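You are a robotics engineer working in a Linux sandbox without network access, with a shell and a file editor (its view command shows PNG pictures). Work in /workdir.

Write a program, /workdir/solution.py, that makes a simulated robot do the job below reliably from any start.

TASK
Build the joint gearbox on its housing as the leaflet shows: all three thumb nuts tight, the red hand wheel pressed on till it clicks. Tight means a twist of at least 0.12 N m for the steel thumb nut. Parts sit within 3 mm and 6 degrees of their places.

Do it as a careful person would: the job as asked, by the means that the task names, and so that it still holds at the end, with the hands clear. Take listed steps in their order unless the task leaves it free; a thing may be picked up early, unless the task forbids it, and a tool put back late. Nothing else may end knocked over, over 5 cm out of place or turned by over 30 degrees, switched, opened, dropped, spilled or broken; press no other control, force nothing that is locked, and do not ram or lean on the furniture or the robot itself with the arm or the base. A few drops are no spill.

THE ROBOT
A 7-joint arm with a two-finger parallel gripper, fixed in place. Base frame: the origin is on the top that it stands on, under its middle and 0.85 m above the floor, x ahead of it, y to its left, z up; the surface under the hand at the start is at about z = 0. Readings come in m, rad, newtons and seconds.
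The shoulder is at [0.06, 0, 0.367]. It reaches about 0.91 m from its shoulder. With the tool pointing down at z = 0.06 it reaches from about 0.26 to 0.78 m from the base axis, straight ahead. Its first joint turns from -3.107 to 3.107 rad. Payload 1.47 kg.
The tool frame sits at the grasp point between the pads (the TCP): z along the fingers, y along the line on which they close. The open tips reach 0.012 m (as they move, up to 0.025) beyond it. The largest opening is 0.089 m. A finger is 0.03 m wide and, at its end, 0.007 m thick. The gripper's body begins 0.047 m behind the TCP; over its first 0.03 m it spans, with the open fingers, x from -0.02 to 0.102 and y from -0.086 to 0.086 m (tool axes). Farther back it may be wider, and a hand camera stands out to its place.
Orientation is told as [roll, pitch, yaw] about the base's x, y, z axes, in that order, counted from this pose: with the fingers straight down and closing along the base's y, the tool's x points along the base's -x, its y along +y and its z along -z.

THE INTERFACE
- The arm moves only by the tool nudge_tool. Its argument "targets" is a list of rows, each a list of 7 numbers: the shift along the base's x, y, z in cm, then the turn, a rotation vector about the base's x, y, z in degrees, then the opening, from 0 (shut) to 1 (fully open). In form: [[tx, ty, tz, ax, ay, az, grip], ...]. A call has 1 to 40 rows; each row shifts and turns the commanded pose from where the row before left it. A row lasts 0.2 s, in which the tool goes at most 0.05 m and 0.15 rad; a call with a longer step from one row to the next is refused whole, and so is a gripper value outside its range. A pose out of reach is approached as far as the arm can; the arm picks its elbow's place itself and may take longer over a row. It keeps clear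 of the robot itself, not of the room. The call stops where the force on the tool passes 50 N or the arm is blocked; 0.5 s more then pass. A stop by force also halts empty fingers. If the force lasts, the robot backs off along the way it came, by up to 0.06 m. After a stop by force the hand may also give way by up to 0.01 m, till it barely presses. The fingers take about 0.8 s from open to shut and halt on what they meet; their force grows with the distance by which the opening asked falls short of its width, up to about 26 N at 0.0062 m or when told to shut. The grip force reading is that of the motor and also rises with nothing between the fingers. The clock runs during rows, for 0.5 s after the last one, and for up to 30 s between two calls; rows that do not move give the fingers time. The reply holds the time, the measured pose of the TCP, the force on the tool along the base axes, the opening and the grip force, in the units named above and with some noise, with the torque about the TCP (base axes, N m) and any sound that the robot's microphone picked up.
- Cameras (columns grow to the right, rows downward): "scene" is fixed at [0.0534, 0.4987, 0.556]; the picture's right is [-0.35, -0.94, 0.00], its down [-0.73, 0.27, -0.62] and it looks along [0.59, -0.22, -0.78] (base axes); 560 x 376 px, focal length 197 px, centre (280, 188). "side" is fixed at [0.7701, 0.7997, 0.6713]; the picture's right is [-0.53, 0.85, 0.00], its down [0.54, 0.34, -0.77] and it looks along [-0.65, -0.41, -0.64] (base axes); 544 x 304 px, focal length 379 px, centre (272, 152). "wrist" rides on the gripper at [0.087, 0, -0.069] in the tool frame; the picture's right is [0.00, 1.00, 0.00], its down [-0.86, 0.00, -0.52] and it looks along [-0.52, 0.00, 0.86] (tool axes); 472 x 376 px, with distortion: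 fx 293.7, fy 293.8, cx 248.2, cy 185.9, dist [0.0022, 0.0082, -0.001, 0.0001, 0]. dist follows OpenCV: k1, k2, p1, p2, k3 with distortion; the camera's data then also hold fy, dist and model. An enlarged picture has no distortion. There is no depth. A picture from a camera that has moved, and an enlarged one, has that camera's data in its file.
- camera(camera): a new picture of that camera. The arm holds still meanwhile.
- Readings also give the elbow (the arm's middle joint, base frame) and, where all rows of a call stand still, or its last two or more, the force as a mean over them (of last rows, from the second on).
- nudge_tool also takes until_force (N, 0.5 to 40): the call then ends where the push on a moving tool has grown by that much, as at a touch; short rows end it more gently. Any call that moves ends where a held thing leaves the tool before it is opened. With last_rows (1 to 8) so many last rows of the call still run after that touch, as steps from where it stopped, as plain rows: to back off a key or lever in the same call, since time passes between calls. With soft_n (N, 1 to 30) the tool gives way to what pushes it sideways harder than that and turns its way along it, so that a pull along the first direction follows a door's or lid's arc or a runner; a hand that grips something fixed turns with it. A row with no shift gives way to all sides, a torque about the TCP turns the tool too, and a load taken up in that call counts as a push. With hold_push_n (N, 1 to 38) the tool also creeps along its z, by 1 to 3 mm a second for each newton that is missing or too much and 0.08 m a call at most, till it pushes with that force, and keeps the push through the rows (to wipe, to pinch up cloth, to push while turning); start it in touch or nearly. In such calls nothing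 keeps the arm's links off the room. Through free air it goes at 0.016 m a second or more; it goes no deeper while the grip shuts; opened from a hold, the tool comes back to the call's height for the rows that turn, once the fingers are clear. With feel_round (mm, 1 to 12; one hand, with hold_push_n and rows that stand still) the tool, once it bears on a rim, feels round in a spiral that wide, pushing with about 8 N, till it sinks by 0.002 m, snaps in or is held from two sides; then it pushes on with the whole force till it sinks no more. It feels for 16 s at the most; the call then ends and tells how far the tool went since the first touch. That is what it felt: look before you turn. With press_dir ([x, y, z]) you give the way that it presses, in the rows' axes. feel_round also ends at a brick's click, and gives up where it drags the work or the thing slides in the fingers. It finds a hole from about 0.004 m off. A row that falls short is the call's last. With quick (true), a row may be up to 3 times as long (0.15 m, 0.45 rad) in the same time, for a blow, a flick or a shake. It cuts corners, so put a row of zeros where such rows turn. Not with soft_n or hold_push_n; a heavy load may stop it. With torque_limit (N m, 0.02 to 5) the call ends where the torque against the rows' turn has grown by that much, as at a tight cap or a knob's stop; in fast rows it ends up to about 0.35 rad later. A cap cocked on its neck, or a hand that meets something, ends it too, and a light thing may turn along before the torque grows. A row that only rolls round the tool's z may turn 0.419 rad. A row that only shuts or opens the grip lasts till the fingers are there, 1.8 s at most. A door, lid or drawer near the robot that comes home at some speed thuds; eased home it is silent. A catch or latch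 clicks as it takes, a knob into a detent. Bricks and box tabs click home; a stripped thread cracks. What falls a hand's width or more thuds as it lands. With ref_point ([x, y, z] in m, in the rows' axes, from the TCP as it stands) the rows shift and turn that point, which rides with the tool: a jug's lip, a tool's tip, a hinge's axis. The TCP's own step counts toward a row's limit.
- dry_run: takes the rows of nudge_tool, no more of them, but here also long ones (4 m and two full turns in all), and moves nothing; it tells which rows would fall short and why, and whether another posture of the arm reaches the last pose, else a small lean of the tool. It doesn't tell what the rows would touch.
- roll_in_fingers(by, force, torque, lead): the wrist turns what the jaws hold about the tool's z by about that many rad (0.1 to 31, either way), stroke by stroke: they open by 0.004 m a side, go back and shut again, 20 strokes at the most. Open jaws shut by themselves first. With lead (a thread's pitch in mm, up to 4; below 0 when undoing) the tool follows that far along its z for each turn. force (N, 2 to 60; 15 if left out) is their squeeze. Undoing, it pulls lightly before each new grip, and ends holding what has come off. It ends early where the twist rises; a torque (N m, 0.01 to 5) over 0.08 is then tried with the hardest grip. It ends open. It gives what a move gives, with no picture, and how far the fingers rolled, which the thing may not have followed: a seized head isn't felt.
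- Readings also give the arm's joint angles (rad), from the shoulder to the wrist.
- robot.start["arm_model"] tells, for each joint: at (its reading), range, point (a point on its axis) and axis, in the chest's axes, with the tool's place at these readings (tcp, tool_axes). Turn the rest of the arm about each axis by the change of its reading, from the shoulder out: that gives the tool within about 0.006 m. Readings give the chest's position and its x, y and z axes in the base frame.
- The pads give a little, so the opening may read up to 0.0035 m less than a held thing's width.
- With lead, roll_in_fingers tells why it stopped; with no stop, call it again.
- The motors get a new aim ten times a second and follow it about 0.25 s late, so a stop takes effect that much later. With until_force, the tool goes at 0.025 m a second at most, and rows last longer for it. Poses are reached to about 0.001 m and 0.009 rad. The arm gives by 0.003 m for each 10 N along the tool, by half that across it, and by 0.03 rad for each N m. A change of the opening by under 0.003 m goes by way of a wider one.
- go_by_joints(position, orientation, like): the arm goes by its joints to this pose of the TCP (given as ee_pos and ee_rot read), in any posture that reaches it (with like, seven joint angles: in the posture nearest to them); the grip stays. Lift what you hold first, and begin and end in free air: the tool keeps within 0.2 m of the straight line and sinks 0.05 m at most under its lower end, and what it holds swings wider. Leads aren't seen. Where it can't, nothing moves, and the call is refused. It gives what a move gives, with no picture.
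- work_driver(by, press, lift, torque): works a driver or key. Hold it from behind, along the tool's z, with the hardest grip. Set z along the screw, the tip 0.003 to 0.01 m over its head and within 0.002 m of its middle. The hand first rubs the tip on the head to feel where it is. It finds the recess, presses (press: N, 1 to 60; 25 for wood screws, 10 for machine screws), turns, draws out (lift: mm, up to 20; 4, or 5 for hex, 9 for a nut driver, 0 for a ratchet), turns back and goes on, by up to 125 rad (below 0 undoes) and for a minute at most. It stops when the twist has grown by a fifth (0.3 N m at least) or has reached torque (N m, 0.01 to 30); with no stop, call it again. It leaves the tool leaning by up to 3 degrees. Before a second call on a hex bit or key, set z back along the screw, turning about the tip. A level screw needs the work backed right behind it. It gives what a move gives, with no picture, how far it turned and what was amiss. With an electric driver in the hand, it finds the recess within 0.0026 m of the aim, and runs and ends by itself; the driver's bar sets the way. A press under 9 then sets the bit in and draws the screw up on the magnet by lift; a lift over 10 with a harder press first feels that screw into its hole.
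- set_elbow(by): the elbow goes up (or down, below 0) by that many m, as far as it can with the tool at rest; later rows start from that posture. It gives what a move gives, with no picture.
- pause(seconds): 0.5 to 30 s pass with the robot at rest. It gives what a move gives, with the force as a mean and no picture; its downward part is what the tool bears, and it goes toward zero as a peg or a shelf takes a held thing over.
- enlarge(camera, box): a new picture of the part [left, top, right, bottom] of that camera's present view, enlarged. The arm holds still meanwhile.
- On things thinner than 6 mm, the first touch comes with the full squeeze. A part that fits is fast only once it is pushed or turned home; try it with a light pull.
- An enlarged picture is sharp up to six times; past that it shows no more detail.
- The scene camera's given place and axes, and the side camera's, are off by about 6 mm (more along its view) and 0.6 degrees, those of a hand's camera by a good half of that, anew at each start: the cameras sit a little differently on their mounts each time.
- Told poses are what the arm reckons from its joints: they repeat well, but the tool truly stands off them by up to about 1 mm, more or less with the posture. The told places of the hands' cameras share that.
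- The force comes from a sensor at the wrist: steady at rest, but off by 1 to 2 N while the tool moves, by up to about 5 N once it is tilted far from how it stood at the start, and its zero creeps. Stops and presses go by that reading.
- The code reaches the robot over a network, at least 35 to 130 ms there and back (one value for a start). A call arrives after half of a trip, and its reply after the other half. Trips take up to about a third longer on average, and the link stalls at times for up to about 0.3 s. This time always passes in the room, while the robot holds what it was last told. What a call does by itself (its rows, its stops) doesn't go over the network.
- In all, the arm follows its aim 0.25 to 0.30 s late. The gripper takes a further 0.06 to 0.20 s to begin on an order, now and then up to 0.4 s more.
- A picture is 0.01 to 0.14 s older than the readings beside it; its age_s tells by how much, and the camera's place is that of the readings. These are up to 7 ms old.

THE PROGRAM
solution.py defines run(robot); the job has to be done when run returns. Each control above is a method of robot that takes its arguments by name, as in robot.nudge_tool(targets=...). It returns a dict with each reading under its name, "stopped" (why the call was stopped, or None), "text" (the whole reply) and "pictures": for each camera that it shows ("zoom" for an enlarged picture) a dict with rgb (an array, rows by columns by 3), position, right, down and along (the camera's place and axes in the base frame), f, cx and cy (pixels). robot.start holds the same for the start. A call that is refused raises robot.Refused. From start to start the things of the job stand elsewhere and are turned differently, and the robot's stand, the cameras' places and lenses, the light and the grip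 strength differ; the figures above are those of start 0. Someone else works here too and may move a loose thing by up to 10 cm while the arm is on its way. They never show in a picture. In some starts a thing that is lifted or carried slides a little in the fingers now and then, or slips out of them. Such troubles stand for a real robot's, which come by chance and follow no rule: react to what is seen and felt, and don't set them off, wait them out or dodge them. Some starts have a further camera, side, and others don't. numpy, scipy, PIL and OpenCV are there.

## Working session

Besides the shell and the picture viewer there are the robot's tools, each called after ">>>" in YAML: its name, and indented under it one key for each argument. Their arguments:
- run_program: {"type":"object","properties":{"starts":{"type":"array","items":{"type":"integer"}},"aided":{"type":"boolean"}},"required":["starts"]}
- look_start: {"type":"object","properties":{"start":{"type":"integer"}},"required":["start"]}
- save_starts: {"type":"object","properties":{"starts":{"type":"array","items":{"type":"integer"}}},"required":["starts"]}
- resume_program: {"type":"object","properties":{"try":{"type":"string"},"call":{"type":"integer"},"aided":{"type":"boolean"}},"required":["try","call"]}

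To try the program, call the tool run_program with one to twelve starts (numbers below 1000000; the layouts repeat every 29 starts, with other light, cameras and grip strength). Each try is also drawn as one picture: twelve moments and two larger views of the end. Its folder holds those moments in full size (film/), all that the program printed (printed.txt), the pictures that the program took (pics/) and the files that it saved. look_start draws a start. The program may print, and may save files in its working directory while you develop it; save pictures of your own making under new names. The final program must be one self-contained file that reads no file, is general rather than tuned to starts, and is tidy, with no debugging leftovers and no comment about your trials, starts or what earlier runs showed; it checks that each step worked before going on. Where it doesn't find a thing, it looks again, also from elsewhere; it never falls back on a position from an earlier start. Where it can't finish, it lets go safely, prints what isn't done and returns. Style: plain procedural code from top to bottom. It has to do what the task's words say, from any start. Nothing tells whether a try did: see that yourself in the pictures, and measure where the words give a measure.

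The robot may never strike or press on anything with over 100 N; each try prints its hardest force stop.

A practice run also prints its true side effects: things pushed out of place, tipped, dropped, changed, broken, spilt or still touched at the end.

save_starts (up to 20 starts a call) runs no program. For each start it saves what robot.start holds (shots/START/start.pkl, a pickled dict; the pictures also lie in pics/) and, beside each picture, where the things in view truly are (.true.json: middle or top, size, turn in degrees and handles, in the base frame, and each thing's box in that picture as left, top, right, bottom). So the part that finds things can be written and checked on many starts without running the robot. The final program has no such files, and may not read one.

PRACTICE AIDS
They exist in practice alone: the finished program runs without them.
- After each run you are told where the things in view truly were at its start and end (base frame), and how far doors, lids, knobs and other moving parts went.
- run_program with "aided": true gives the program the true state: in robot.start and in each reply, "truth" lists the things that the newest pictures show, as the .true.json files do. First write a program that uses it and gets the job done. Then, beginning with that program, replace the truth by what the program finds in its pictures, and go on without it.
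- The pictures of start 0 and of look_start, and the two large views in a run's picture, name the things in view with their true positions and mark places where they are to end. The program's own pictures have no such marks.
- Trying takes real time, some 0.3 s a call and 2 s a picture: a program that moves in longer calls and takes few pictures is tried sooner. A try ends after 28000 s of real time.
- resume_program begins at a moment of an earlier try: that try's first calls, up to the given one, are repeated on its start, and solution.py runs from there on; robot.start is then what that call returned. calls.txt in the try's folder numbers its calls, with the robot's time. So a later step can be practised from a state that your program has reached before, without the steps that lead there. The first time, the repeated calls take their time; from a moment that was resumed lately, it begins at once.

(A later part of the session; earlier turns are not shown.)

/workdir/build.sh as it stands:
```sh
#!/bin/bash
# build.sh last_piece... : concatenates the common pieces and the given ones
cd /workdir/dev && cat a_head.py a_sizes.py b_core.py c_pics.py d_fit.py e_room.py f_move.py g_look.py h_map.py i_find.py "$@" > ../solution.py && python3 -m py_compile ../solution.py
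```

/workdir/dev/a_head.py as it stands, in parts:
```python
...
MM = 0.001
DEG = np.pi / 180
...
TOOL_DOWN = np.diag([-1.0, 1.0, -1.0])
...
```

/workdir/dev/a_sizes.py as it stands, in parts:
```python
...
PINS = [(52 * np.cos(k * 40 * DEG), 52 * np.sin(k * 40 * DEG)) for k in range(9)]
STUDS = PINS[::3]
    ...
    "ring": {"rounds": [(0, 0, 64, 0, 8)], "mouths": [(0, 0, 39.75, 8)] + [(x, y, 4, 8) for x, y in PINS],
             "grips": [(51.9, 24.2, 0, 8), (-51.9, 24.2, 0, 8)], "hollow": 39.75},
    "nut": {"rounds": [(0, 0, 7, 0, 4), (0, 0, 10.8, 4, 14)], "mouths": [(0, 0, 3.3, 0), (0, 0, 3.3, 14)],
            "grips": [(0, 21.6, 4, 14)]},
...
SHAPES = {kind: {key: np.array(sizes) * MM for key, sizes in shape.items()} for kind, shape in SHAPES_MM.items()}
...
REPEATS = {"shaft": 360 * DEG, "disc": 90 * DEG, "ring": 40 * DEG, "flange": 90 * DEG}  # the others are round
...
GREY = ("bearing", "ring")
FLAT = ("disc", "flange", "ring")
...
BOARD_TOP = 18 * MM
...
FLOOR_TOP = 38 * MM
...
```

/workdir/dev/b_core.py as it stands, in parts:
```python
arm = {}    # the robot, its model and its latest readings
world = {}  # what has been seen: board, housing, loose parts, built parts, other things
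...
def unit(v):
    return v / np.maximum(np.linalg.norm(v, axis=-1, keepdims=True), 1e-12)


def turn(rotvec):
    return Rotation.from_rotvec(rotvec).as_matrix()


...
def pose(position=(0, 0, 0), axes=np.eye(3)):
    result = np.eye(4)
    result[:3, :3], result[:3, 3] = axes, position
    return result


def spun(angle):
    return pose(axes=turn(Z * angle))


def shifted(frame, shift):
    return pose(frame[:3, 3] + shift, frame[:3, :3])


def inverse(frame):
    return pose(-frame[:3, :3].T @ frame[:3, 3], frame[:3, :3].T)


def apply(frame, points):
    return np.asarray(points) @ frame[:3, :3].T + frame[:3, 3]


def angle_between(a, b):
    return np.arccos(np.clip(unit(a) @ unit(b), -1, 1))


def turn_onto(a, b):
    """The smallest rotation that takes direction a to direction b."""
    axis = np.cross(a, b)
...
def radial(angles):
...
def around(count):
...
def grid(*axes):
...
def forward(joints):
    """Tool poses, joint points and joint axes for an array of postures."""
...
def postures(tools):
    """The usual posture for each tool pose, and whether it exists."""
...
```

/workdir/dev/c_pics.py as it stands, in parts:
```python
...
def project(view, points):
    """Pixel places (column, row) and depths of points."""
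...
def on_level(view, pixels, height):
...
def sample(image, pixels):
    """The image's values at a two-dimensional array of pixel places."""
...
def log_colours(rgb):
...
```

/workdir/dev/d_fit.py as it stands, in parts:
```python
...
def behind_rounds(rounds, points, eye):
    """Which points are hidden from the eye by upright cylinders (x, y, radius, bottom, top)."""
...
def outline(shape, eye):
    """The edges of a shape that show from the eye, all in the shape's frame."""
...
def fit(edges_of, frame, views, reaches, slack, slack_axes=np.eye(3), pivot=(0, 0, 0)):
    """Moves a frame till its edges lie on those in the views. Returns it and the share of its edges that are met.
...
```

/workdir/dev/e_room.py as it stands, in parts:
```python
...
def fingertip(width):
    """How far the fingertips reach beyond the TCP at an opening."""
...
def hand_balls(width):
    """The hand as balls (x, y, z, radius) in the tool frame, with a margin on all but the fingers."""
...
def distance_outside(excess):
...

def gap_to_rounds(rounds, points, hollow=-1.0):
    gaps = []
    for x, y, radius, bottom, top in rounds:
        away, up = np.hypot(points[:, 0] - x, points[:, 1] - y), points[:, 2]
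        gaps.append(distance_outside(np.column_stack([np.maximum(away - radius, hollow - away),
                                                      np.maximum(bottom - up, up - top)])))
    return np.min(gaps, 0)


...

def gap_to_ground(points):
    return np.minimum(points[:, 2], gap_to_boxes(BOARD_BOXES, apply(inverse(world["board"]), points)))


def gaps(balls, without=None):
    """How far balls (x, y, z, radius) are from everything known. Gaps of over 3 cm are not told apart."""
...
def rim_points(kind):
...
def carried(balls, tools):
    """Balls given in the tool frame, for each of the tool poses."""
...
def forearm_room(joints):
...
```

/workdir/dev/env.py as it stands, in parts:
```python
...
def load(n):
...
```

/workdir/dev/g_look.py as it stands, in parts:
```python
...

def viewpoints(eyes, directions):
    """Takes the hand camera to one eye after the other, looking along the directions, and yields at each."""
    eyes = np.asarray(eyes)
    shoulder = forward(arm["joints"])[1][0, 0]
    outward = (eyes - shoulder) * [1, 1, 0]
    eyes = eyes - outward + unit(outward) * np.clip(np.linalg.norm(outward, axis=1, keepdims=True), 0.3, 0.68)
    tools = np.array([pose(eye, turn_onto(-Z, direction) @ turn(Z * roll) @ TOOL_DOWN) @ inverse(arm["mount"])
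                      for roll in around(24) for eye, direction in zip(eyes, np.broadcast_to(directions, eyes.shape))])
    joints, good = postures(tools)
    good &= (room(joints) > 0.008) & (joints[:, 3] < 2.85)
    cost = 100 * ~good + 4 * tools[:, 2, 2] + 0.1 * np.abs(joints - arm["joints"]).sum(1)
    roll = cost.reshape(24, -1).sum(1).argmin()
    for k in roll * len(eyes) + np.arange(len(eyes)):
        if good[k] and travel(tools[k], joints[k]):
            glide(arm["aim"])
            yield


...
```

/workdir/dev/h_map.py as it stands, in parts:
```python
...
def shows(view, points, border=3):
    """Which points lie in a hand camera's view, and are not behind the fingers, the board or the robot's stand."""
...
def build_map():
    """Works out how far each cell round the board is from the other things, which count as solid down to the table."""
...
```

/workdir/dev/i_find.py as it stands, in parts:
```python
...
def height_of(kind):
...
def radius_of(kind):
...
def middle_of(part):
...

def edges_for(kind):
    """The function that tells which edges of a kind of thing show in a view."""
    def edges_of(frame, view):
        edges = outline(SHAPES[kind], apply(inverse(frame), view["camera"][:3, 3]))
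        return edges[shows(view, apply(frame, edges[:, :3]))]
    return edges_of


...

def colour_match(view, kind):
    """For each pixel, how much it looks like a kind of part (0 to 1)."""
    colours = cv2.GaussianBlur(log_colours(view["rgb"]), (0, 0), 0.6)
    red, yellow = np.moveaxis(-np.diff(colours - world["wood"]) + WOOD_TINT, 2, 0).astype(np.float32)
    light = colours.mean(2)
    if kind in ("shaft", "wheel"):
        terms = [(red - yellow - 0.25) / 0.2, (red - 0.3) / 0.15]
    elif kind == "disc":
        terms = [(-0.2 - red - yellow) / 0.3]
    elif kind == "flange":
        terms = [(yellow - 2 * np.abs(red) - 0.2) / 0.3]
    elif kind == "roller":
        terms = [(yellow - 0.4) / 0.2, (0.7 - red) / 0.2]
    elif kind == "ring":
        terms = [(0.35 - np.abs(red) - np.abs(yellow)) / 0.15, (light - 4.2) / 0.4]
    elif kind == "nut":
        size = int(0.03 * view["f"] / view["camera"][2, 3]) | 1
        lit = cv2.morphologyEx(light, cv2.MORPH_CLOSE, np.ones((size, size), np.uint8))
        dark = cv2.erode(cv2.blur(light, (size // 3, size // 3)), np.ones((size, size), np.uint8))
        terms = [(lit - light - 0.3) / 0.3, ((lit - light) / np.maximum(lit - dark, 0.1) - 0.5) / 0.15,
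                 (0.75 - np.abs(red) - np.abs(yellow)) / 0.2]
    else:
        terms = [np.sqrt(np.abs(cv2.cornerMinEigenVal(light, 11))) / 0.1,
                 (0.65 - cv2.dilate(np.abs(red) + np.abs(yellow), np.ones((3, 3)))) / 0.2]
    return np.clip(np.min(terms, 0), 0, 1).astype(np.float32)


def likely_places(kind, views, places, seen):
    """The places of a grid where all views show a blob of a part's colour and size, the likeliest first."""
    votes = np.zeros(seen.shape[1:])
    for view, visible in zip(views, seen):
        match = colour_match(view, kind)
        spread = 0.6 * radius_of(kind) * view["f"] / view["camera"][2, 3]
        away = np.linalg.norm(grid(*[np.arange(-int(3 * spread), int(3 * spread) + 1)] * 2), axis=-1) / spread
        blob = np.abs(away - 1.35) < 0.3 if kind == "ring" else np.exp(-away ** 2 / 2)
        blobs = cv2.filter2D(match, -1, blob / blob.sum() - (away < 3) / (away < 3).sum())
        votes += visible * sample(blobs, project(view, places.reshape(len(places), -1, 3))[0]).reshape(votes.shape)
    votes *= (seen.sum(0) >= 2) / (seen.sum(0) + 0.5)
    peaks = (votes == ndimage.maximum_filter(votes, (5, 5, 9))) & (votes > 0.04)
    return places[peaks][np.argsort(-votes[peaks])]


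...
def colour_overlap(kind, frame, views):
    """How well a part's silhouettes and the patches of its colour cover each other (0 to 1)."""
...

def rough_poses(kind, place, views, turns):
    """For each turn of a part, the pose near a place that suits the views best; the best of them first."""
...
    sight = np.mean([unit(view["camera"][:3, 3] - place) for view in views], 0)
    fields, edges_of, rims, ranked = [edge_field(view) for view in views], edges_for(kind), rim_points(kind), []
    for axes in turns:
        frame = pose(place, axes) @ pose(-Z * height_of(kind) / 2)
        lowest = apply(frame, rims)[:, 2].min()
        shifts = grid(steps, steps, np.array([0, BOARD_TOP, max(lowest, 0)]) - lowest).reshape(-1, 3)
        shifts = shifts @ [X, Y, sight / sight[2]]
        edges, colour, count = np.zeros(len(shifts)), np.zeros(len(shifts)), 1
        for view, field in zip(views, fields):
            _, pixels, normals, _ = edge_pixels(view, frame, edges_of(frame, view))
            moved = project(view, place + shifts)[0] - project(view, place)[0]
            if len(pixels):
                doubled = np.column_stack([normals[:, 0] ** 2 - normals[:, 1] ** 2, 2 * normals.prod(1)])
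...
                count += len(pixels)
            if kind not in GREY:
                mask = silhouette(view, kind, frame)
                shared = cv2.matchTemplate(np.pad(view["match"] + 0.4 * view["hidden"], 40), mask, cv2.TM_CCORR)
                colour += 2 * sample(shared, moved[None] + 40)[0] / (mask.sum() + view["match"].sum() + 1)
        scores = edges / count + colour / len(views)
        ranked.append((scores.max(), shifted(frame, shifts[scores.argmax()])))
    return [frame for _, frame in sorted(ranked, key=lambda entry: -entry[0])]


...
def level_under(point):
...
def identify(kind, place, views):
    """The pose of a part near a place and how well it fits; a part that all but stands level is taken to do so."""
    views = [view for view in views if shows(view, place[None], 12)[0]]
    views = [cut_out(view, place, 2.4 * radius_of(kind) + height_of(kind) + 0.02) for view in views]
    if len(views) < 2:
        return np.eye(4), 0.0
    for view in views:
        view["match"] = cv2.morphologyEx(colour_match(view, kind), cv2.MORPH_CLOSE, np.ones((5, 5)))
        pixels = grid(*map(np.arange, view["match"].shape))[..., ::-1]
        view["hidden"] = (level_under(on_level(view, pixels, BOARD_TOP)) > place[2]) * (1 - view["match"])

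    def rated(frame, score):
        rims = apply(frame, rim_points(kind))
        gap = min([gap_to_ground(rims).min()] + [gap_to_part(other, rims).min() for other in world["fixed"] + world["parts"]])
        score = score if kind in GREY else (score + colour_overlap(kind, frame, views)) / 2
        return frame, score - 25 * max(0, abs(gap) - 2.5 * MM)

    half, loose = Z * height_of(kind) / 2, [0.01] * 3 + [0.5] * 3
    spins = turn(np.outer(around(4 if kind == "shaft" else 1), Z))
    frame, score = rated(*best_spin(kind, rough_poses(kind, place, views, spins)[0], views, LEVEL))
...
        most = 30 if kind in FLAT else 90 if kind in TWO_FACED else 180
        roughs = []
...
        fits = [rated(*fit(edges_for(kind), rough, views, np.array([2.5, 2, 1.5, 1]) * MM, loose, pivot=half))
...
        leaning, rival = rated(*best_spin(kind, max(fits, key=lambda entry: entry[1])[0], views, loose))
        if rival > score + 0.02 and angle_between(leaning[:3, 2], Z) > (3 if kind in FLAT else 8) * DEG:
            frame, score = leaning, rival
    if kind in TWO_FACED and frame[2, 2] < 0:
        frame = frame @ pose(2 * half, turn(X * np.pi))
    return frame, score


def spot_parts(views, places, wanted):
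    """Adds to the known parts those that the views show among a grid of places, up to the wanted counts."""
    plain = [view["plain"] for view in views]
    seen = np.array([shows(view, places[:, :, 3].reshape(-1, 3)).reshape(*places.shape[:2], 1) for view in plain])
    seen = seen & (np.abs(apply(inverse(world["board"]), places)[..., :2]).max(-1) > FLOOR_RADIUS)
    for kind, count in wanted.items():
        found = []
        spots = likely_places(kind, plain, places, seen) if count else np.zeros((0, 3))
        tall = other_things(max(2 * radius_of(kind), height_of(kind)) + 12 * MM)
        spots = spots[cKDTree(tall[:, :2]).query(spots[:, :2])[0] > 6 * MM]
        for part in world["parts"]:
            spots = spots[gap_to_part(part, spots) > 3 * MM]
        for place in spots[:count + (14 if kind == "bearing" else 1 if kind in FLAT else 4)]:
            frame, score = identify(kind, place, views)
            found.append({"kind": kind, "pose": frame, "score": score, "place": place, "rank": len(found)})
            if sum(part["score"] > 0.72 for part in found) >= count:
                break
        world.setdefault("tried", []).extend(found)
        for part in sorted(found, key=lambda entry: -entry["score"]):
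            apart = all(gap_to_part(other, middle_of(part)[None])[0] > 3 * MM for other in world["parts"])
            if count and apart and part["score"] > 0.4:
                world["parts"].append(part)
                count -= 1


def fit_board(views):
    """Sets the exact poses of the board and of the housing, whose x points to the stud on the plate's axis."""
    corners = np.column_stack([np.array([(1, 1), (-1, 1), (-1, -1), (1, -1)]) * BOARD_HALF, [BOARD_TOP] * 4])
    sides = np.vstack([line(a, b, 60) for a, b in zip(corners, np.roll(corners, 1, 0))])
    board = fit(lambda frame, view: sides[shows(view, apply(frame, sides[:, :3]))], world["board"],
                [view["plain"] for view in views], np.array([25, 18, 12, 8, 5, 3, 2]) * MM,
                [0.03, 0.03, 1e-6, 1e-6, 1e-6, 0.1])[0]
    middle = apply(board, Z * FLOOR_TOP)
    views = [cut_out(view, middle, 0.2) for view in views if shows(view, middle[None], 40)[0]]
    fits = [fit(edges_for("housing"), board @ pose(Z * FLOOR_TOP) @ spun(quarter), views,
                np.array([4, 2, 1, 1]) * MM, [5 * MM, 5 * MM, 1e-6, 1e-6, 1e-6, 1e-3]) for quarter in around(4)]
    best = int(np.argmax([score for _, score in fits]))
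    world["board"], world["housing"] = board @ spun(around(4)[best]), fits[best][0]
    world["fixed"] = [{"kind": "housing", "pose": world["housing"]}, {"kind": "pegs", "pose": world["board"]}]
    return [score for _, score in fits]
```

View /workdir/pics/t.png

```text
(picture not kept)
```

```bash
cd /workdir && python3 - <<'E'
s=open('dev/i_find.py').read()
old=s[s.index("        turns = [turn(side * tilt) for tilt"):s.index("        leaning, rival =")]
new='''        roughs = []
        for tilt in np.arange(15, most + 1, 15) * DEG:
            turns = [turn(side * tilt) @ spin for side in radial(around(1 + int(22 * np.sin(tilt)))) for spin in spins]
            roughs += rough_poses(kind, place, views, turns)[:2]
        fits = [rated(*fit(edges_for(kind), rough, views, np.array([2.5, 2, 1.5, 1]) * MM, loose, pivot=half))
                for rough in roughs]
'''
s=s.replace(old,new)
s=s.replace("    if score < 0.78 or kind in FLAT:","    if 0.15 < score < 0.78 or kind in FLAT:")
s=s.replace('steps = np.arange(-5, 6) * (2.2 if kind in FLAT + ("shaft",) else 1.3) * MM','steps = np.arange(-6.5, 6.6, 1.3) * MM if kind in ("roller", "nut") else np.arange(-12, 12.1, 1.5) * MM')
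s=s.replace("edges += (sample(field, pixels + moved[:, None]) * doubled).sum((1, 2))","edges += (sample(field, pixels + moved[:, None]) * doubled).sum(2).clip(0).sum(1)")
s=s.replace('''>= count + (count > 1):''','''>= count:''')
open('dev/i_find.py','w').write(s)
E
./build.sh x_survey.py
export OMP_NUM_THREADS=1 OPENBLAS_NUM_THREADS=1; (python3 dev/t_find.py 0 1 3 10 12 16 > /tmp/o1 2>&1 &  python3 dev/t_find.py 4 7 8 21 22 23 > /tmp/o2 2>&1; wait; cat /tmp/o1 /tmp/o2 | sed 's/  disc.*ring  0... ;//')
```

```text
0 37s  wheel  [0.91 t40 z17 ?] ;  shaft  0.80 ;  roller  0.80 0.77 0.82 0.90 0.86 0.86 0.86 0.77 0.89 ;  nut  0.79 0.82 [0.77 t0 z23 ?] ;  bearing  0.88 (0.54);
1 58s  wheel  [0.86 t0 z9 ?] ;  shaft  0.81 ;  roller  0.77 0.80 0.80 0.78 0.75 0.83 0.76 0.83 0.84 ;  nut  0.75 [0.72 t0 z24 ?] 0.82 (0.57);  bearing  0.82 (0.28);
3 30s  wheel  [0.90 t0 z8 ?] ;  shaft  0.84 ;  roller  0.85 0.81 0.82 0.83 0.83 0.87 0.87 0.85 0.86 ;  nut  0.83 0.81 [0.77 t0 z23 ?] ;  bearing  0.76 (0.53);
10 53s  wheel  [0.87 t42 z17 ?] ;  shaft  0.81 ;  roller  0.83 0.81 0.79 0.84 0.76 0.83 0.80 0.75 0.85 (0.13);  nut  0.76 0.76 [0.80 t89 z11 ?] ;  bearing  0.87 (0.53);
12 83s  wheel  [0.90 t0 z7 ?] ;  shaft  0.78 ;  roller  0.86 0.79 0.78 0.79 0.72 0.70 0.83 0.85 0.66 ;  nut  0.74 [0.73 t0 z24 ?] 0.73 ;  bearing  0.55 (0.48);
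16 40s  wheel  [0.89 t90 z17 ?] ;  shaft  0.85 ;  roller  0.89 0.90 0.85 0.84 0.86 0.89 0.90 0.83 0.85 ;  nut  0.86 [0.84 t0 z6 ?] 0.82 ;  bearing  0.79 (0.56);
4 134s  wheel  [0.83 t0 z28 ?] ;  shaft  0.65 ;  roller  0.74 0.81 0.79 0.78 0.80 0.76 0.74 0.79 0.74 ;  nut  0.74 [0.69 t0 z25 ?] 0.72 (0.53);  bearing  0.86 (0.37);
7 111s  wheel  [0.93 t0 z7 ?] ;  shaft  0.87 ;  roller  0.86 0.89 0.85 0.89 0.89 0.90 0.80 0.89 0.74 (0.53);  nut  0.81 [0.84 t0 z23 ?] 0.87 ;  bearing  [0.62 t77 z16 ?] (0.47);
8 29s  wheel  [0.89 t0 z27 ?] ;  shaft  0.83 ;  roller  0.83 0.72 0.84 0.73 0.78 0.83 0.76 0.90 0.85 ;  nut  0.81 0.85 [0.85 t90 z10 ?] ;  bearing  0.81 (0.10);
21 48s  wheel  [0.89 t0 z27 ?] ;  shaft  0.80 ;  roller  0.71 0.89 0.87 0.83 0.84 0.79 0.81 0.87 0.85 ;  nut  0.80 [0.82 t0 z24 ?] 0.78 ;  bearing  0.82 (0.45);
22 69s  wheel  [0.89 t0 z8 ?] ;  shaft  0.78 ;  roller  0.82 0.79 0.81 0.82 0.69 0.86 0.80 0.64 0.67 (0.52);  nut  0.77 0.79 [0.74 t0 z25 ?] ;  bearing  0.68 (0.68);
23 123s  wheel  [0.83 t0 z26 ?] ;  shaft  0.79 (0.52);  roller  0.72 0.72 0.75 0.76 0.79 0.83 0.83 0.75 0.76 (0.43);  nut  0.75 [0.77 t0 z24 ?] 0.82 ;  bearing  0.82 (0.38);
```

```bash
cd /workdir
python3 - <<'E'
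s=open('dev/a_sizes.py').read()
s=s.replace('''(-51.9, 24.2, 0, 8)], "hollow": 39.75},''','''(-51.9, 24.2, 0, 8)],
             "solid": [(51.9 * np.cos(k * 10 * DEG), 51.9 * np.sin(k * 10 * DEG), 12.3, 0, 8) for k in range(36)]},''')
open('dev/a_sizes.py','w').write(s)

s=open('dev/e_room.py').read()
old=s[s.index("def gap_to_rounds("):s.index("def gap_to_ground(")]
s=s.replace(old,'''def gap_to_rounds(rounds, points):
    east, north, up = points.T
    return np.min([distance_outside(np.column_stack([np.hypot(east - x, north - y) - radius,
                                                     np.maximum(bottom - up, up - top)]))
                   for x, y, radius, bottom, top in rounds], 0)


def solid_of(kind):
    return SHAPES[kind].get("solid", SHAPES[kind]["rounds"])


def gap_to_part(part, points):
    return gap_to_rounds(solid_of(part["kind"]), apply(inverse(part["pose"]), points))


''')
open('dev/e_room.py','w').write(s)

s=open('dev/i_find.py').read()
old=s[s.index("def edges_for("):s.index("def colour_match(")]
s=s.replace(old,'''def edges_for(kind, covers=()):
    """The function that tells which edges of a kind of thing show in a view, past the parts that may cover it."""
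    def edges_of(frame, view):
        eye = view["camera"][:3, 3]
        edges = outline(SHAPES[kind], apply(inverse(frame), eye))
        for part in covers:
            local = inverse(part["pose"])
            edges = edges[~behind_rounds(solid_of(part["kind"]), apply(local @ frame, edges[:, :3]), apply(local, eye))]
        return edges[shows(view, apply(frame, edges[:, :3]))]
    return edges_of


def cut_out(view, kind, place):
    """The piece of a view round a part, at half a millimetre a pixel, with the pixels that have the part's colour."""
    pixel, depth = project(view, place)
    scale = depth / (0.5 * MM * view["f"])
    half = int((2.4 * radius_of(kind) + height_of(kind) + 0.02) / MM)
    rgb = cv2.GaussianBlur(view["rgb"], (0, 0), 0.4 / scale) if scale < 0.7 else view["rgb"]
    rgb = cv2.warpAffine(rgb, np.column_stack([np.eye(2) * scale, half - pixel * scale]), (2 * half, 2 * half), None,
                         cv2.INTER_CUBIC, cv2.BORDER_REPLICATE)
    piece = {"rgb": rgb, "centre": (view["centre"] - pixel) * scale + half, "f": view["f"] * scale,
             "camera": view["camera"], "tool": view["tool"], "width": view["width"]}
    piece["match"] = cv2.morphologyEx(colour_match(piece, kind, 0.5 * MM), cv2.MORPH_CLOSE, np.ones((5, 5)))
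    pixels = grid(np.arange(2 * half), np.arange(2 * half))[..., ::-1]
    piece["hidden"] = (level_under(on_level(piece, pixels, BOARD_TOP)) > place[2]) * (1 - piece["match"])
    return piece


''')
s=s.replace('''def colour_match(view, kind):
    """For each pixel, how much''','''def colour_match(view, kind, pixel):
    """For each pixel, of so many metres, how much''').replace('size = int(0.03 * view["f"] / view["camera"][2, 3]) | 1','size = int(0.03 / pixel) | 1')
s=s.replace('''        match = colour_match(view, kind)
        spread = 0.6 * radius_of(kind) * view["f"] / view["camera"][2, 3]
''','''        pixel = view["camera"][2, 3] / view["f"]
        match, spread = colour_match(view, kind, pixel), 0.6 * radius_of(kind) / pixel
''')
old=s[s.index("    views = [view for view in views if shows(view, place[None], 12)[0]]"):s.index("    def rated(")]
s=s.replace(old,'''    views = [cut_out(view, kind, place) for view in views if shows(view, place[None], 20)[0]][:6]
    if len(views) < 2:
        return np.eye(4), 0.0

''')
s=s.replace('''        score = score if kind in GREY else (score + colour_overlap(kind, frame, views)) / 2
''','''        if kind != "ring":
            score = (score + (seal_shows(frame, views) if kind == "bearing" else colour_overlap(kind, frame, views))) / 2
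''')
s=s.replace('''def rough_poses(''','''def seal_shows(frame, views):
    """How much of a bearing's seal shows darker than the races on both sides of it (0 to 1)."""
    shares, weights = [], []
    for view in views:
        eye = apply(inverse(frame), view["camera"][:3, 3])
        rings = np.array([radius * radial(around(24)) + Z * 12 * (eye[2] > 0) for radius in (11.1, 13.2, 15.2)]) * MM
        inner, seal, outer = sample(log_colours(view["rgb"]).mean(2), project(view, apply(frame, rings))[0])
        shares.append(np.clip((np.minimum(inner, outer) - seal) / 0.15, 0, 1).mean())
        weights.append(unit(eye)[2] ** 2)
    return np.dot(shares, weights) / (np.sum(weights) + 0.03)


def rough_poses(''',1)
s=s.replace('views = [cut_out(view, middle, 0.2) for view','views = [cut_out(view, "housing", middle) for view')
s=s.replace('''    return [score for _, score in fits]
''','''    return fits[best][1]
''')
s=s.replace('''    middle = apply(board, Z * FLOOR_TOP)
''','''    wood = apply(board, grid(np.linspace(-0.11, 0.11, 20), np.linspace(-0.3, 0.3, 50), [BOARD_TOP]).reshape(-1, 3))
    wood = np.vstack([log_colours(sample(view["rgb"], project(view, wood[None])[0]))[0, shows(view, wood)]
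                      for view in views])
    world["wood"] = np.median(wood - wood.mean(1, keepdims=True), 0)
    middle = apply(board, Z * FLOOR_TOP)
''')
s=s.replace('''"score": score, "place": place, "rank": len(found)})''','''"score": score, "built": False})
            found[-1].update(place=place, rank=len(found))  # DEV''').replace('world.setdefault("tried", []).extend(found)','world.setdefault("tried", []).extend(found)  # DEV')
open('dev/i_find.py','w').write(s)

s=open('dev/g_look.py').read()
s=s.replace("def viewpoints(eyes, directions):","def viewpoints(eyes, directions, wrist=None):")
s=s.replace('''    roll = cost.reshape''','''    if wrist is not None:
        cost += 10 * np.abs(joints[:, 6] - wrist)
    roll = cost.reshape''')
open('dev/g_look.py','w').write(s)
E
cat > dev/j_plan.py <<'E'


# ---------------------------------------------------------------- planning how to take and place a part

def crowding(gap):
    """The cost of a gap round the hand: nothing from 4 mm on, and endless where the hand would touch."""
    return np.where(gap < 0.3 * MM, np.inf, 4 * np.clip(1 - gap / (4 * MM), 0, 1) ** 2)


def way_in(tools):
    """The directions from which tool poses are approached: between the fingers' own direction and the vertical."""
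    up = Z - tools[..., :3, 2]
    return unit(up - tools[..., :3, 1] * (up * tools[..., :3, 1]).sum(-1, keepdims=True))


def pose_costs(tools, backs, opening, part):
    """What speaks against each tool pose and the straight way back from it, and the posture at the end of that way."""
    costs, joints = np.zeros(len(tools)), np.zeros((len(tools), 7))
    for share in (0, 0.25, 0.6, 1):
        live = np.flatnonzero(costs < np.inf)
        if not len(live):
            break
        moved = tools[live]
        moved[:, :3, 3] += share * np.broadcast_to(backs, (len(tools), 3))[live]
        costs[live] = np.maximum(costs[live], crowding(gaps(carried(hand_balls(opening), moved), part).min(1)))
        live, moved = live[costs[live] < np.inf], moved[costs[live] < np.inf]
        if share in (0, 1) and len(live):
            found, good = postures(moved)
            good &= (found[:, 3] < 2.85) & (forearm_room(found) > 0)
            good &= (share == 0) | (np.abs(found - joints[live]).max(1) < 0.7)
            strain = (np.abs(found[:, 6]) - 2.3).clip(0) + 2 * (0.4 - np.abs(found[:, 5])).clip(0)
            costs[live] += np.where(good, strain, np.inf)
            joints[live] = found
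    return costs, joints


def holds_of(kind):
    """The ways to hold a kind of part: the tool's pose in the part's frame, the width, the tool's lean and a cost."""
    holds = []
    for offset, width, bottom, top in SHAPES[kind]["grips"]:
        full = min(top - bottom, 12 * MM)
        side = np.linspace([0, offset, bottom], [0, offset, top], 81)
        fingers = hand_balls(width + PLAY)
        for lean, aside, depth in grid(LEANS, np.array([0, -6, 6, -11, 11]) * MM, np.array([2, 3.5, 6]) * MM).reshape(-1, 3):
            tool = pose([0, offset, top - full / 2], turn(Y * lean) @ TOOL_DOWN) @ pose([-aside, 0, depth - fingertip(width)])
            on_pad = apply(inverse(tool), side)
            contact = (top - bottom) * np.mean((np.abs(on_pad[:, 0]) < 14.5 * MM) & (on_pad[:, 2] < fingertip(width) - MM))
            clear = (gap_to_rounds(solid_of(kind), apply(tool, fingers[:, :3])) - fingers[:, 3]).min()
            if contact > 0.5 * full and clear > MM:
                cost = 3 * max(0, 1 - contact / full) + 30 * abs(aside) + 2 * (width > 0.06)
                holds.append({"tool": tool, "width": width, "lean": abs(lean), "aside": aside, "cost": cost})
    return holds


def ways_to_take(part):
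    """The holds that can be taken where a part lies, the best first."""
    frame, ways = part["pose"], []
    level = world["board"][:3, 1] if abs(frame[2, 2]) > 0.99 else np.cross(Z, frame[:3, 2])
    level = level @ frame[:3, :3]
    spins = np.array([spun(angle) for angle in np.arctan2(-level[0], level[1]) + around(24)])
    for hold in holds_of(part["kind"]):
        for tool in frame @ spins @ hold["tool"]:
            slant = angle_between(tool[:3, 2], -Z)
            if slant < 76 * DEG and abs(tool[2, 1]) < 0.45:
                ways.append({**hold, "tool": tool, "hold": inverse(tool) @ frame, "like": id(hold),
                             "cost": hold["cost"] + 0.6 * slant + 3 * abs(tool[2, 1])})
    for width in {way["width"] for way in ways}:
        alike = [way for way in ways if way["width"] == width]
        for first in range(0, len(alike), 300):
            tools = np.array([way["tool"] for way in alike[first:first + 300]])
            for way, cost, joints in zip(alike[first:], *pose_costs(tools, HOVER * way_in(tools), width + PLAY, part)):
                way.update(cost=way["cost"] + cost + 0.03 * np.abs(joints - arm["joints"]).sum(), joints=joints)
    return sorted((way for way in ways if way["cost"] < np.inf), key=lambda way: way["cost"])


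def best_goal(part, hold, width, goals, rise, start):
    """The goal that a part held in this way is best brought to: its cost, its pose, and the posture above it."""
    tools = goals @ inverse(hold)
    costs, joints = pose_costs(tools, Z * rise, width + PLAY, part)
    costs += 0.03 * np.abs(joints - start).sum(1)
    return costs.min(), goals[costs.argmin()], joints[costs.argmin()]


def best_way(part, ways, goals, rise):
    """The best of the ways to take a part that lets it reach one of the goals, or None."""
    best, tried = (np.inf, None), set()
    for way in ways if len(goals) else []:
        slant = angle_between((goals[0] @ inverse(way["hold"]))[:3, 2], -Z)
        cost = way["cost"] + 0.6 * slant + 0.5 * slant ** 2
        if cost < best[0] and slant < 76 * DEG and way["like"] not in tried:
            if len(goals) >= 12:
                tried.add(way["like"])
            cost += best_goal(part, way["hold"], way["width"], goals, rise, way["joints"])[0]
            best = min(best, (cost, {**way, "cost": cost, "goals": goals}), key=lambda entry: entry[0])
    return best[1]


def free_places(part, tilt):
    """Poses in which a part, tilted by so much, rests on open ground within easy reach."""
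    kind = part["kind"]
    spots = apply(world["board"], grid(np.arange(-0.24, 0.241, 0.01), np.arange(-0.3, 0.301, 0.01), [0]).reshape(-1, 3))
    spots[:, 2] = level_under(spots)
    size = max(radius_of(kind), np.sin(tilt) * height_of(kind) / 2)
    reach = np.linalg.norm((spots - forward(arm["joints"])[1][0, 0])[:, :2], axis=1)
    rounds = np.array([radius * radial(around(24)) for radius in np.linspace(0, size + 0.045, 16)])
    blocked = gaps(np.pad(spots[:, None, None] + rounds + Z * 4 * MM, ((0, 0),) * 3 + ((0, 1),)), part) < 3.9 * MM
    open_radius = np.cumprod(~blocked.any(2), 1).mean(1) * (size + 0.045)
    level = (level_under(spots[:, None] + (size + 0.015) * radial(around(8))) == spots[:, 2:]).all(1)
    merit = np.where(level & (open_radius > size + 0.012), open_radius - 0.2 * (np.abs(reach - 0.45) - 0.08).clip(0), -np.inf)
    merit -= 0.01 * np.linalg.norm(spots - part["pose"][:3, 3], axis=1)
    lying = pose(axes=turn_onto(part["pose"][:3, 2], turn(unit(np.cross(Z, part["pose"][:3, 2]) + 1e-9 * X) * tilt) @ Z)
                 @ part["pose"][:3, :3]) @ pose(-Z * height_of(kind) / 2)
    lying = shifted(lying, -Z * apply(lying, rim_points(kind))[:, 2].min())
    goals = []
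    while len(goals) < 5 * 12 and merit.max() > -np.inf:
        spot = spots[merit.argmax()]
        goals += [pose(spot) @ spun(angle) @ lying for angle in around(12)]
        merit[np.linalg.norm(spots - spot, axis=1) < 0.07] = -np.inf
    return np.array(goals)


def plan_move(part, seats, rise):
    """How to take a part: straight to its seat if that can be done, or else to a place where it is easier to take."""
    ways = ways_to_take(part)
    centred = part["kind"] in ("nut", "wheel")
    steep = [way for way in ways if (way["lean"] == way["aside"] == 0 if centred else way["lean"] < 36 * DEG)]
    way = best_way(part, steep, seats, rise)
    if way:
        return {**way, "direct": True}
    way = best_way(part, ways, free_places(part, 0), HOVER)
    if not way and part["kind"] not in FLAT:
        way = best_way(part, ways, free_places(part, 90 * DEG), HOVER)
    return way and {**way, "direct": False}
E
cat >> dev/a_sizes.py <<'E'

PLAY = 7 * MM    # the fingers open this much wider than the part
HOVER = 35 * MM  # the way on which the hand goes straight in and out
LEANS = np.array([0] + [sign * lean for lean in (10, 20, 30, 45, 60, 70, 90, 120, 150, 170) for sign in (1, -1)]) * DEG
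E
sed -i 's/i_find.py "/i_find.py j_plan.py "/' build.sh && ./build.sh x_survey.py
sed -i "/^    P=apply(B,grid(np.linspace(-.11/d; /^    world\['wood'\]=/d" dev/env.py
export OMP_NUM_THREADS=1 OPENBLAS_NUM_THREADS=1; (python3 dev/t_find.py 0 1 3 10 12 16 > /tmp/o1 2>&1 &  python3 dev/t_find.py 4 7 8 21 22 23 > /tmp/o2 2>&1; wait; cat /tmp/o1 /tmp/o2 | sed 's/  disc.*ring  0... ;//')
```

```text
0 35s  wheel  [0.91 t40 z17 ?] ;  shaft  0.79 ;  roller  0.80 0.76 0.81 0.85 0.89 0.86 0.85 0.77 0.88 ;  nut  0.79 0.82 [0.77 t0 z23 ?] ;  bearing  0.94 (0.37);
1 38s  wheel  [0.86 t0 z9 ?] ;  shaft  0.80 ;  roller  0.77 0.81 0.81 0.75 0.78 0.76 0.82 0.83 0.84 ;  nut  0.76 [0.77 t0 z25 ?] 0.81 ;  bearing  0.91 (0.22);
3 30s  wheel  [0.90 t0 z8 ?] ;  shaft  0.84 ;  roller  0.85 0.81 0.83 0.83 0.88 0.87 0.86 0.84 0.86 ;  nut  0.83 0.81 [0.77 t0 z23 ?] ;  bearing  0.80 (0.27);
10 43s  wheel  [0.87 t42 z17 ?] ;  shaft  0.80 ;  roller  0.83 0.80 0.79 0.84 0.75 0.83 0.80 0.75 0.85 (0.13);  nut  0.77 0.76 [0.79 t89 z11 ?] ;  bearing  0.93 (0.28);
12 45s  wheel  [0.87 t0 z7 ?] ;  shaft  0.79 ;  roller  [0.84 t84 z5 e1.8 t90] 0.78 0.78 0.79 0.71 0.70 0.83 0.84 0.66 ;  nut  0.74 [0.73 t0 z24 ?] 0.74 ;  bearing  0.82 (0.24);
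16 27s  wheel  [0.89 t90 z17 ?] ;  shaft  0.85 ;  roller  0.89 0.88 0.83 0.85 0.89 0.86 0.90 0.82 0.84 ;  nut  0.85 [0.83 t0 z6 ?] 0.83 ;  bearing  0.85 (0.33);
4 115s  wheel  [0.83 t0 z28 ?] ;  shaft  0.66 ;  roller  0.74 0.81 0.79 0.78 0.80 0.76 0.73 0.79 0.74 ;  nut  0.74 [0.72 t0 z25 ?] 0.72 (0.54);  bearing  0.93 (0.24);
7 92s  wheel  [0.93 t0 z7 ?] ;  shaft  0.86 ;  roller  0.89 0.88 0.85 0.90 0.80 0.89 0.89 0.74 0.86 ;  nut  0.81 [0.84 t0 z23 ?] 0.87 ;  bearing  0.46 (0.24);
8 26s  wheel  [0.89 t0 z27 ?] ;  shaft  0.83 ;  roller  0.83 0.83 0.72 0.78 0.73 0.83 0.76 0.90 0.86 ;  nut  0.81 0.85 [0.84 t90 z10 ?] ;  bearing  0.81 (0.09);
21 33s  wheel  [0.89 t0 z27 ?] ;  shaft  0.80 ;  roller  0.69 0.88 0.87 0.84 0.82 0.78 0.81 0.86 0.86 ;  nut  0.79 [0.83 t0 z24 ?] 0.78 ;  bearing  0.91 (0.31);
22 49s  wheel  [0.89 t0 z8 ?] ;  shaft  0.78 ;  roller  0.82 0.79 0.81 0.82 0.85 0.69 0.82 0.63 0.66 (0.52);  nut  0.78 0.79 [0.75 t0 z25 ?] ;  bearing  0.63 (0.29);
23 75s  wheel  [0.86 t0 z26 ?] ;  shaft  0.73 (0.52);  roller  0.72 0.72 0.73 0.76 0.78 0.87 0.83 0.75 0.76 (0.41);  nut  0.75 [0.77 t0 z24 ?] 0.81 ;  bearing  0.91 (0.14);
```

```bash
cd /workdir && cat > dev/t_plan.py <<'E'
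exec(open('/workdir/dev/env.py').read())
for n in map(int,sys.argv[1:]):
    D=load(n); del D; world.clear(); world.update(pickle.load(open(f'/tmp/world{n}.pkl','rb'))); t=time.time(); build_map(); print(n,'map %.1f'%(time.time()-t),end=' '); H=world['housing']; t=time.time()
    for kind in ('shaft','bearing','disc','roller','ring','nut','flange','wheel'):
        for k,p in enumerate(sorted([p for p in world['parts'] if p['kind']==kind],key=lambda p:-p['pose'][2,2])):
            xy=PINS[k] if kind=='roller' else STUDS[k] if kind=='nut' else (3,0) if kind in('bearing','disc') else (0,0)
            z=dict(ring=20,nut=28,flange=2,wheel=41).get(kind,0)
            seats=np.array([H@pose(np.array([*xy,z])*MM)@spun(a) for a in np.arange(0,2*np.pi-1e-6,REPEATS.get(kind,15*DEG))])
            w=plan_move(p,seats,0.05)
            L=apply(inverse(world['board']),middle_of(p))
            if not w: print('\n   NONE',kind,L,'t%.0f'%(angle_between(p['pose'][:3,2],Z)/DEG),end='')
            elif not w['direct'] or w['cost']>2.5 or w['lean']>0.2: print('\n  ',kind,L,'t%.0f'%(angle_between(p['pose'][:3,2],Z)/DEG),'direct' if w['direct'] else 'stage t%.0f'%(angle_between(w['goals'][0][:3,2],Z)/DEG),'lean %.0f aside %.0f slant %.0f cost %.1f'%(w['lean']/DEG,w['aside']*1e3,angle_between(w['tool'][:3,2],-Z)/DEG,w['cost']),end='')
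            p['pose']=seats[0]
    print('\n   %.0fs'%(time.time()-t))
E
export OMP_NUM_THREADS=1 OPENBLAS_NUM_THREADS=1; (python3 dev/t_plan.py 0 12 16 > /tmp/o1 2>&1 &  python3 dev/t_plan.py 4 7 21 > /tmp/o2 2>&1; wait; cat /tmp/o1 /tmp/o2)
```

```text
0 map 1.0 
   roller [0.113 0.082 0.027] t0 direct lean 20 aside 0 slant 20 cost 1.9
   roller [-0.133  0.006  0.009] t0 direct lean 20 aside -11 slant 20 cost 3.0
   ring [ 0.055 -0.235  0.03 ] t0 direct lean 30 aside 11 slant 30 cost 2.3
   nut [0.072 0.269 0.023] t0 stage t0 lean 10 aside 11 slant 10 cost 1.7
   NONE nut [0.053 0.327 0.009] t90
   flange [-0.07  -0.255  0.037] t0 direct lean 30 aside 11 slant 30 cost 2.5
   115s
12 map 0.8 
   roller [-0.076  0.367  0.009] t0 direct lean 30 aside 6 slant 30 cost 2.4
   roller [-0.166  0.293  0.009] t0 direct lean 20 aside 0 slant 20 cost 1.9
   NONE roller [-0.021  0.321  0.005] t84
   ring [ 0.055 -0.234  0.031] t0 direct lean 30 aside 11 slant 30 cost 2.3
   nut [0.104 0.29  0.023] t0 stage t0 lean 10 aside -11 slant 10 cost 1.6
   nut [0.139 0.144 0.006] t0 stage t0 lean 0 aside 6 slant 0 cost 1.1
   flange [-0.136  0.049  0.027] t26 direct lean 10 aside -11 slant 20 cost 2.6
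   wheel [0.173 0.264 0.007] t0 stage t0 lean 10 aside -6 slant 10 cost 1.0
   130s
16 map 0.8 
   NONE bearing [-0.182 -0.132  0.006] t0
   disc [-0.068 -0.144  0.028] t0 direct lean 30 aside 11 slant 30 cost 2.4
   roller [0.035 0.304 0.027] t0 direct lean 20 aside 0 slant 20 cost 1.9
   roller [-0.176 -0.022  0.01 ] t0 direct lean 20 aside 0 slant 20 cost 1.9
   roller [-0.139  0.177  0.006] t89 direct lean 30 aside -11 slant 59 cost 7.0
   ring [ 0.055 -0.234  0.03 ] t0 direct lean 30 aside 11 slant 30 cost 2.3
   nut [-0.056  0.38   0.005] t0 stage t0 lean 10 aside 0 slant 10 cost 2.2
   flange [-0.07  -0.254  0.037] t0 stage t0 lean 45 aside 11 slant 45 cost 2.9
   wheel [0.149 0.051 0.017] t90 stage t90 lean 120 aside 0 slant 30 cost 1.6
   131s
4 map 1.0 
   shaft [0.159 0.142 0.008] t91 stage t90 lean 90 aside -6 slant 1 cost 0.3
   disc [-0.068 -0.144  0.03 ] t0 direct lean 20 aside 11 slant 20 cost 2.1
   roller [-0.113  0.031  0.029] t0 direct lean 20 aside 0 slant 20 cost 1.8
   NONE roller [0.016 0.33  0.01 ] t0
   NONE roller [0.063 0.328 0.01 ] t0
   roller [-0.139  0.123  0.007] t84 direct lean 30 aside -11 slant 54 cost 4.6
   NONE roller [-0.087  0.324  0.007] t89
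   ring [ 0.055 -0.234  0.031] t0 direct lean 30 aside 11 slant 30 cost 2.3
   flange [-0.07  -0.254  0.039] t0 stage t0 lean 45 aside 11 slant 45 cost 2.9
   128s
7 map 0.8 
   shaft [-0.159  0.092  0.007] t96 stage t0 lean 70 aside 11 slant 26 cost 7.3
   bearing [ 0.034 -0.339  0.006] t0 direct lean 20 aside 11 slant 20 cost 2.8
   roller [-0.147  0.28   0.008] t0 direct lean 20 aside 0 slant 20 cost 2.0
   ring [ 0.055 -0.235  0.03 ] t0 direct lean 30 aside 11 slant 30 cost 2.3
   nut [0.155 0.273 0.006] t0 stage t0 lean 10 aside 11 slant 10 cost 1.6
   NONE nut [0.031 0.32  0.009] t58
   124s
21 map 0.9 
   roller [-0.054  0.281  0.027] t0 direct lean 20 aside 0 slant 20 cost 2.0
   NONE roller [0.133 0.338 0.007] t0
   NONE roller [0.141 0.232 0.005] t89
   roller [-0.066  0.343  0.005] t90 stage t90 lean 70 aside -11 slant 20 cost 4.5
   ring [ 0.055 -0.235  0.031] t0 direct lean 30 aside 11 slant 30 cost 2.3
   nut [-0.141  0.008  0.008] t0 stage t0 lean 0 aside -6 slant 0 cost 1.0
   flange [-0.07  -0.254  0.039] t0 direct lean 30 aside 11 slant 30 cost 2.5
   133s
```

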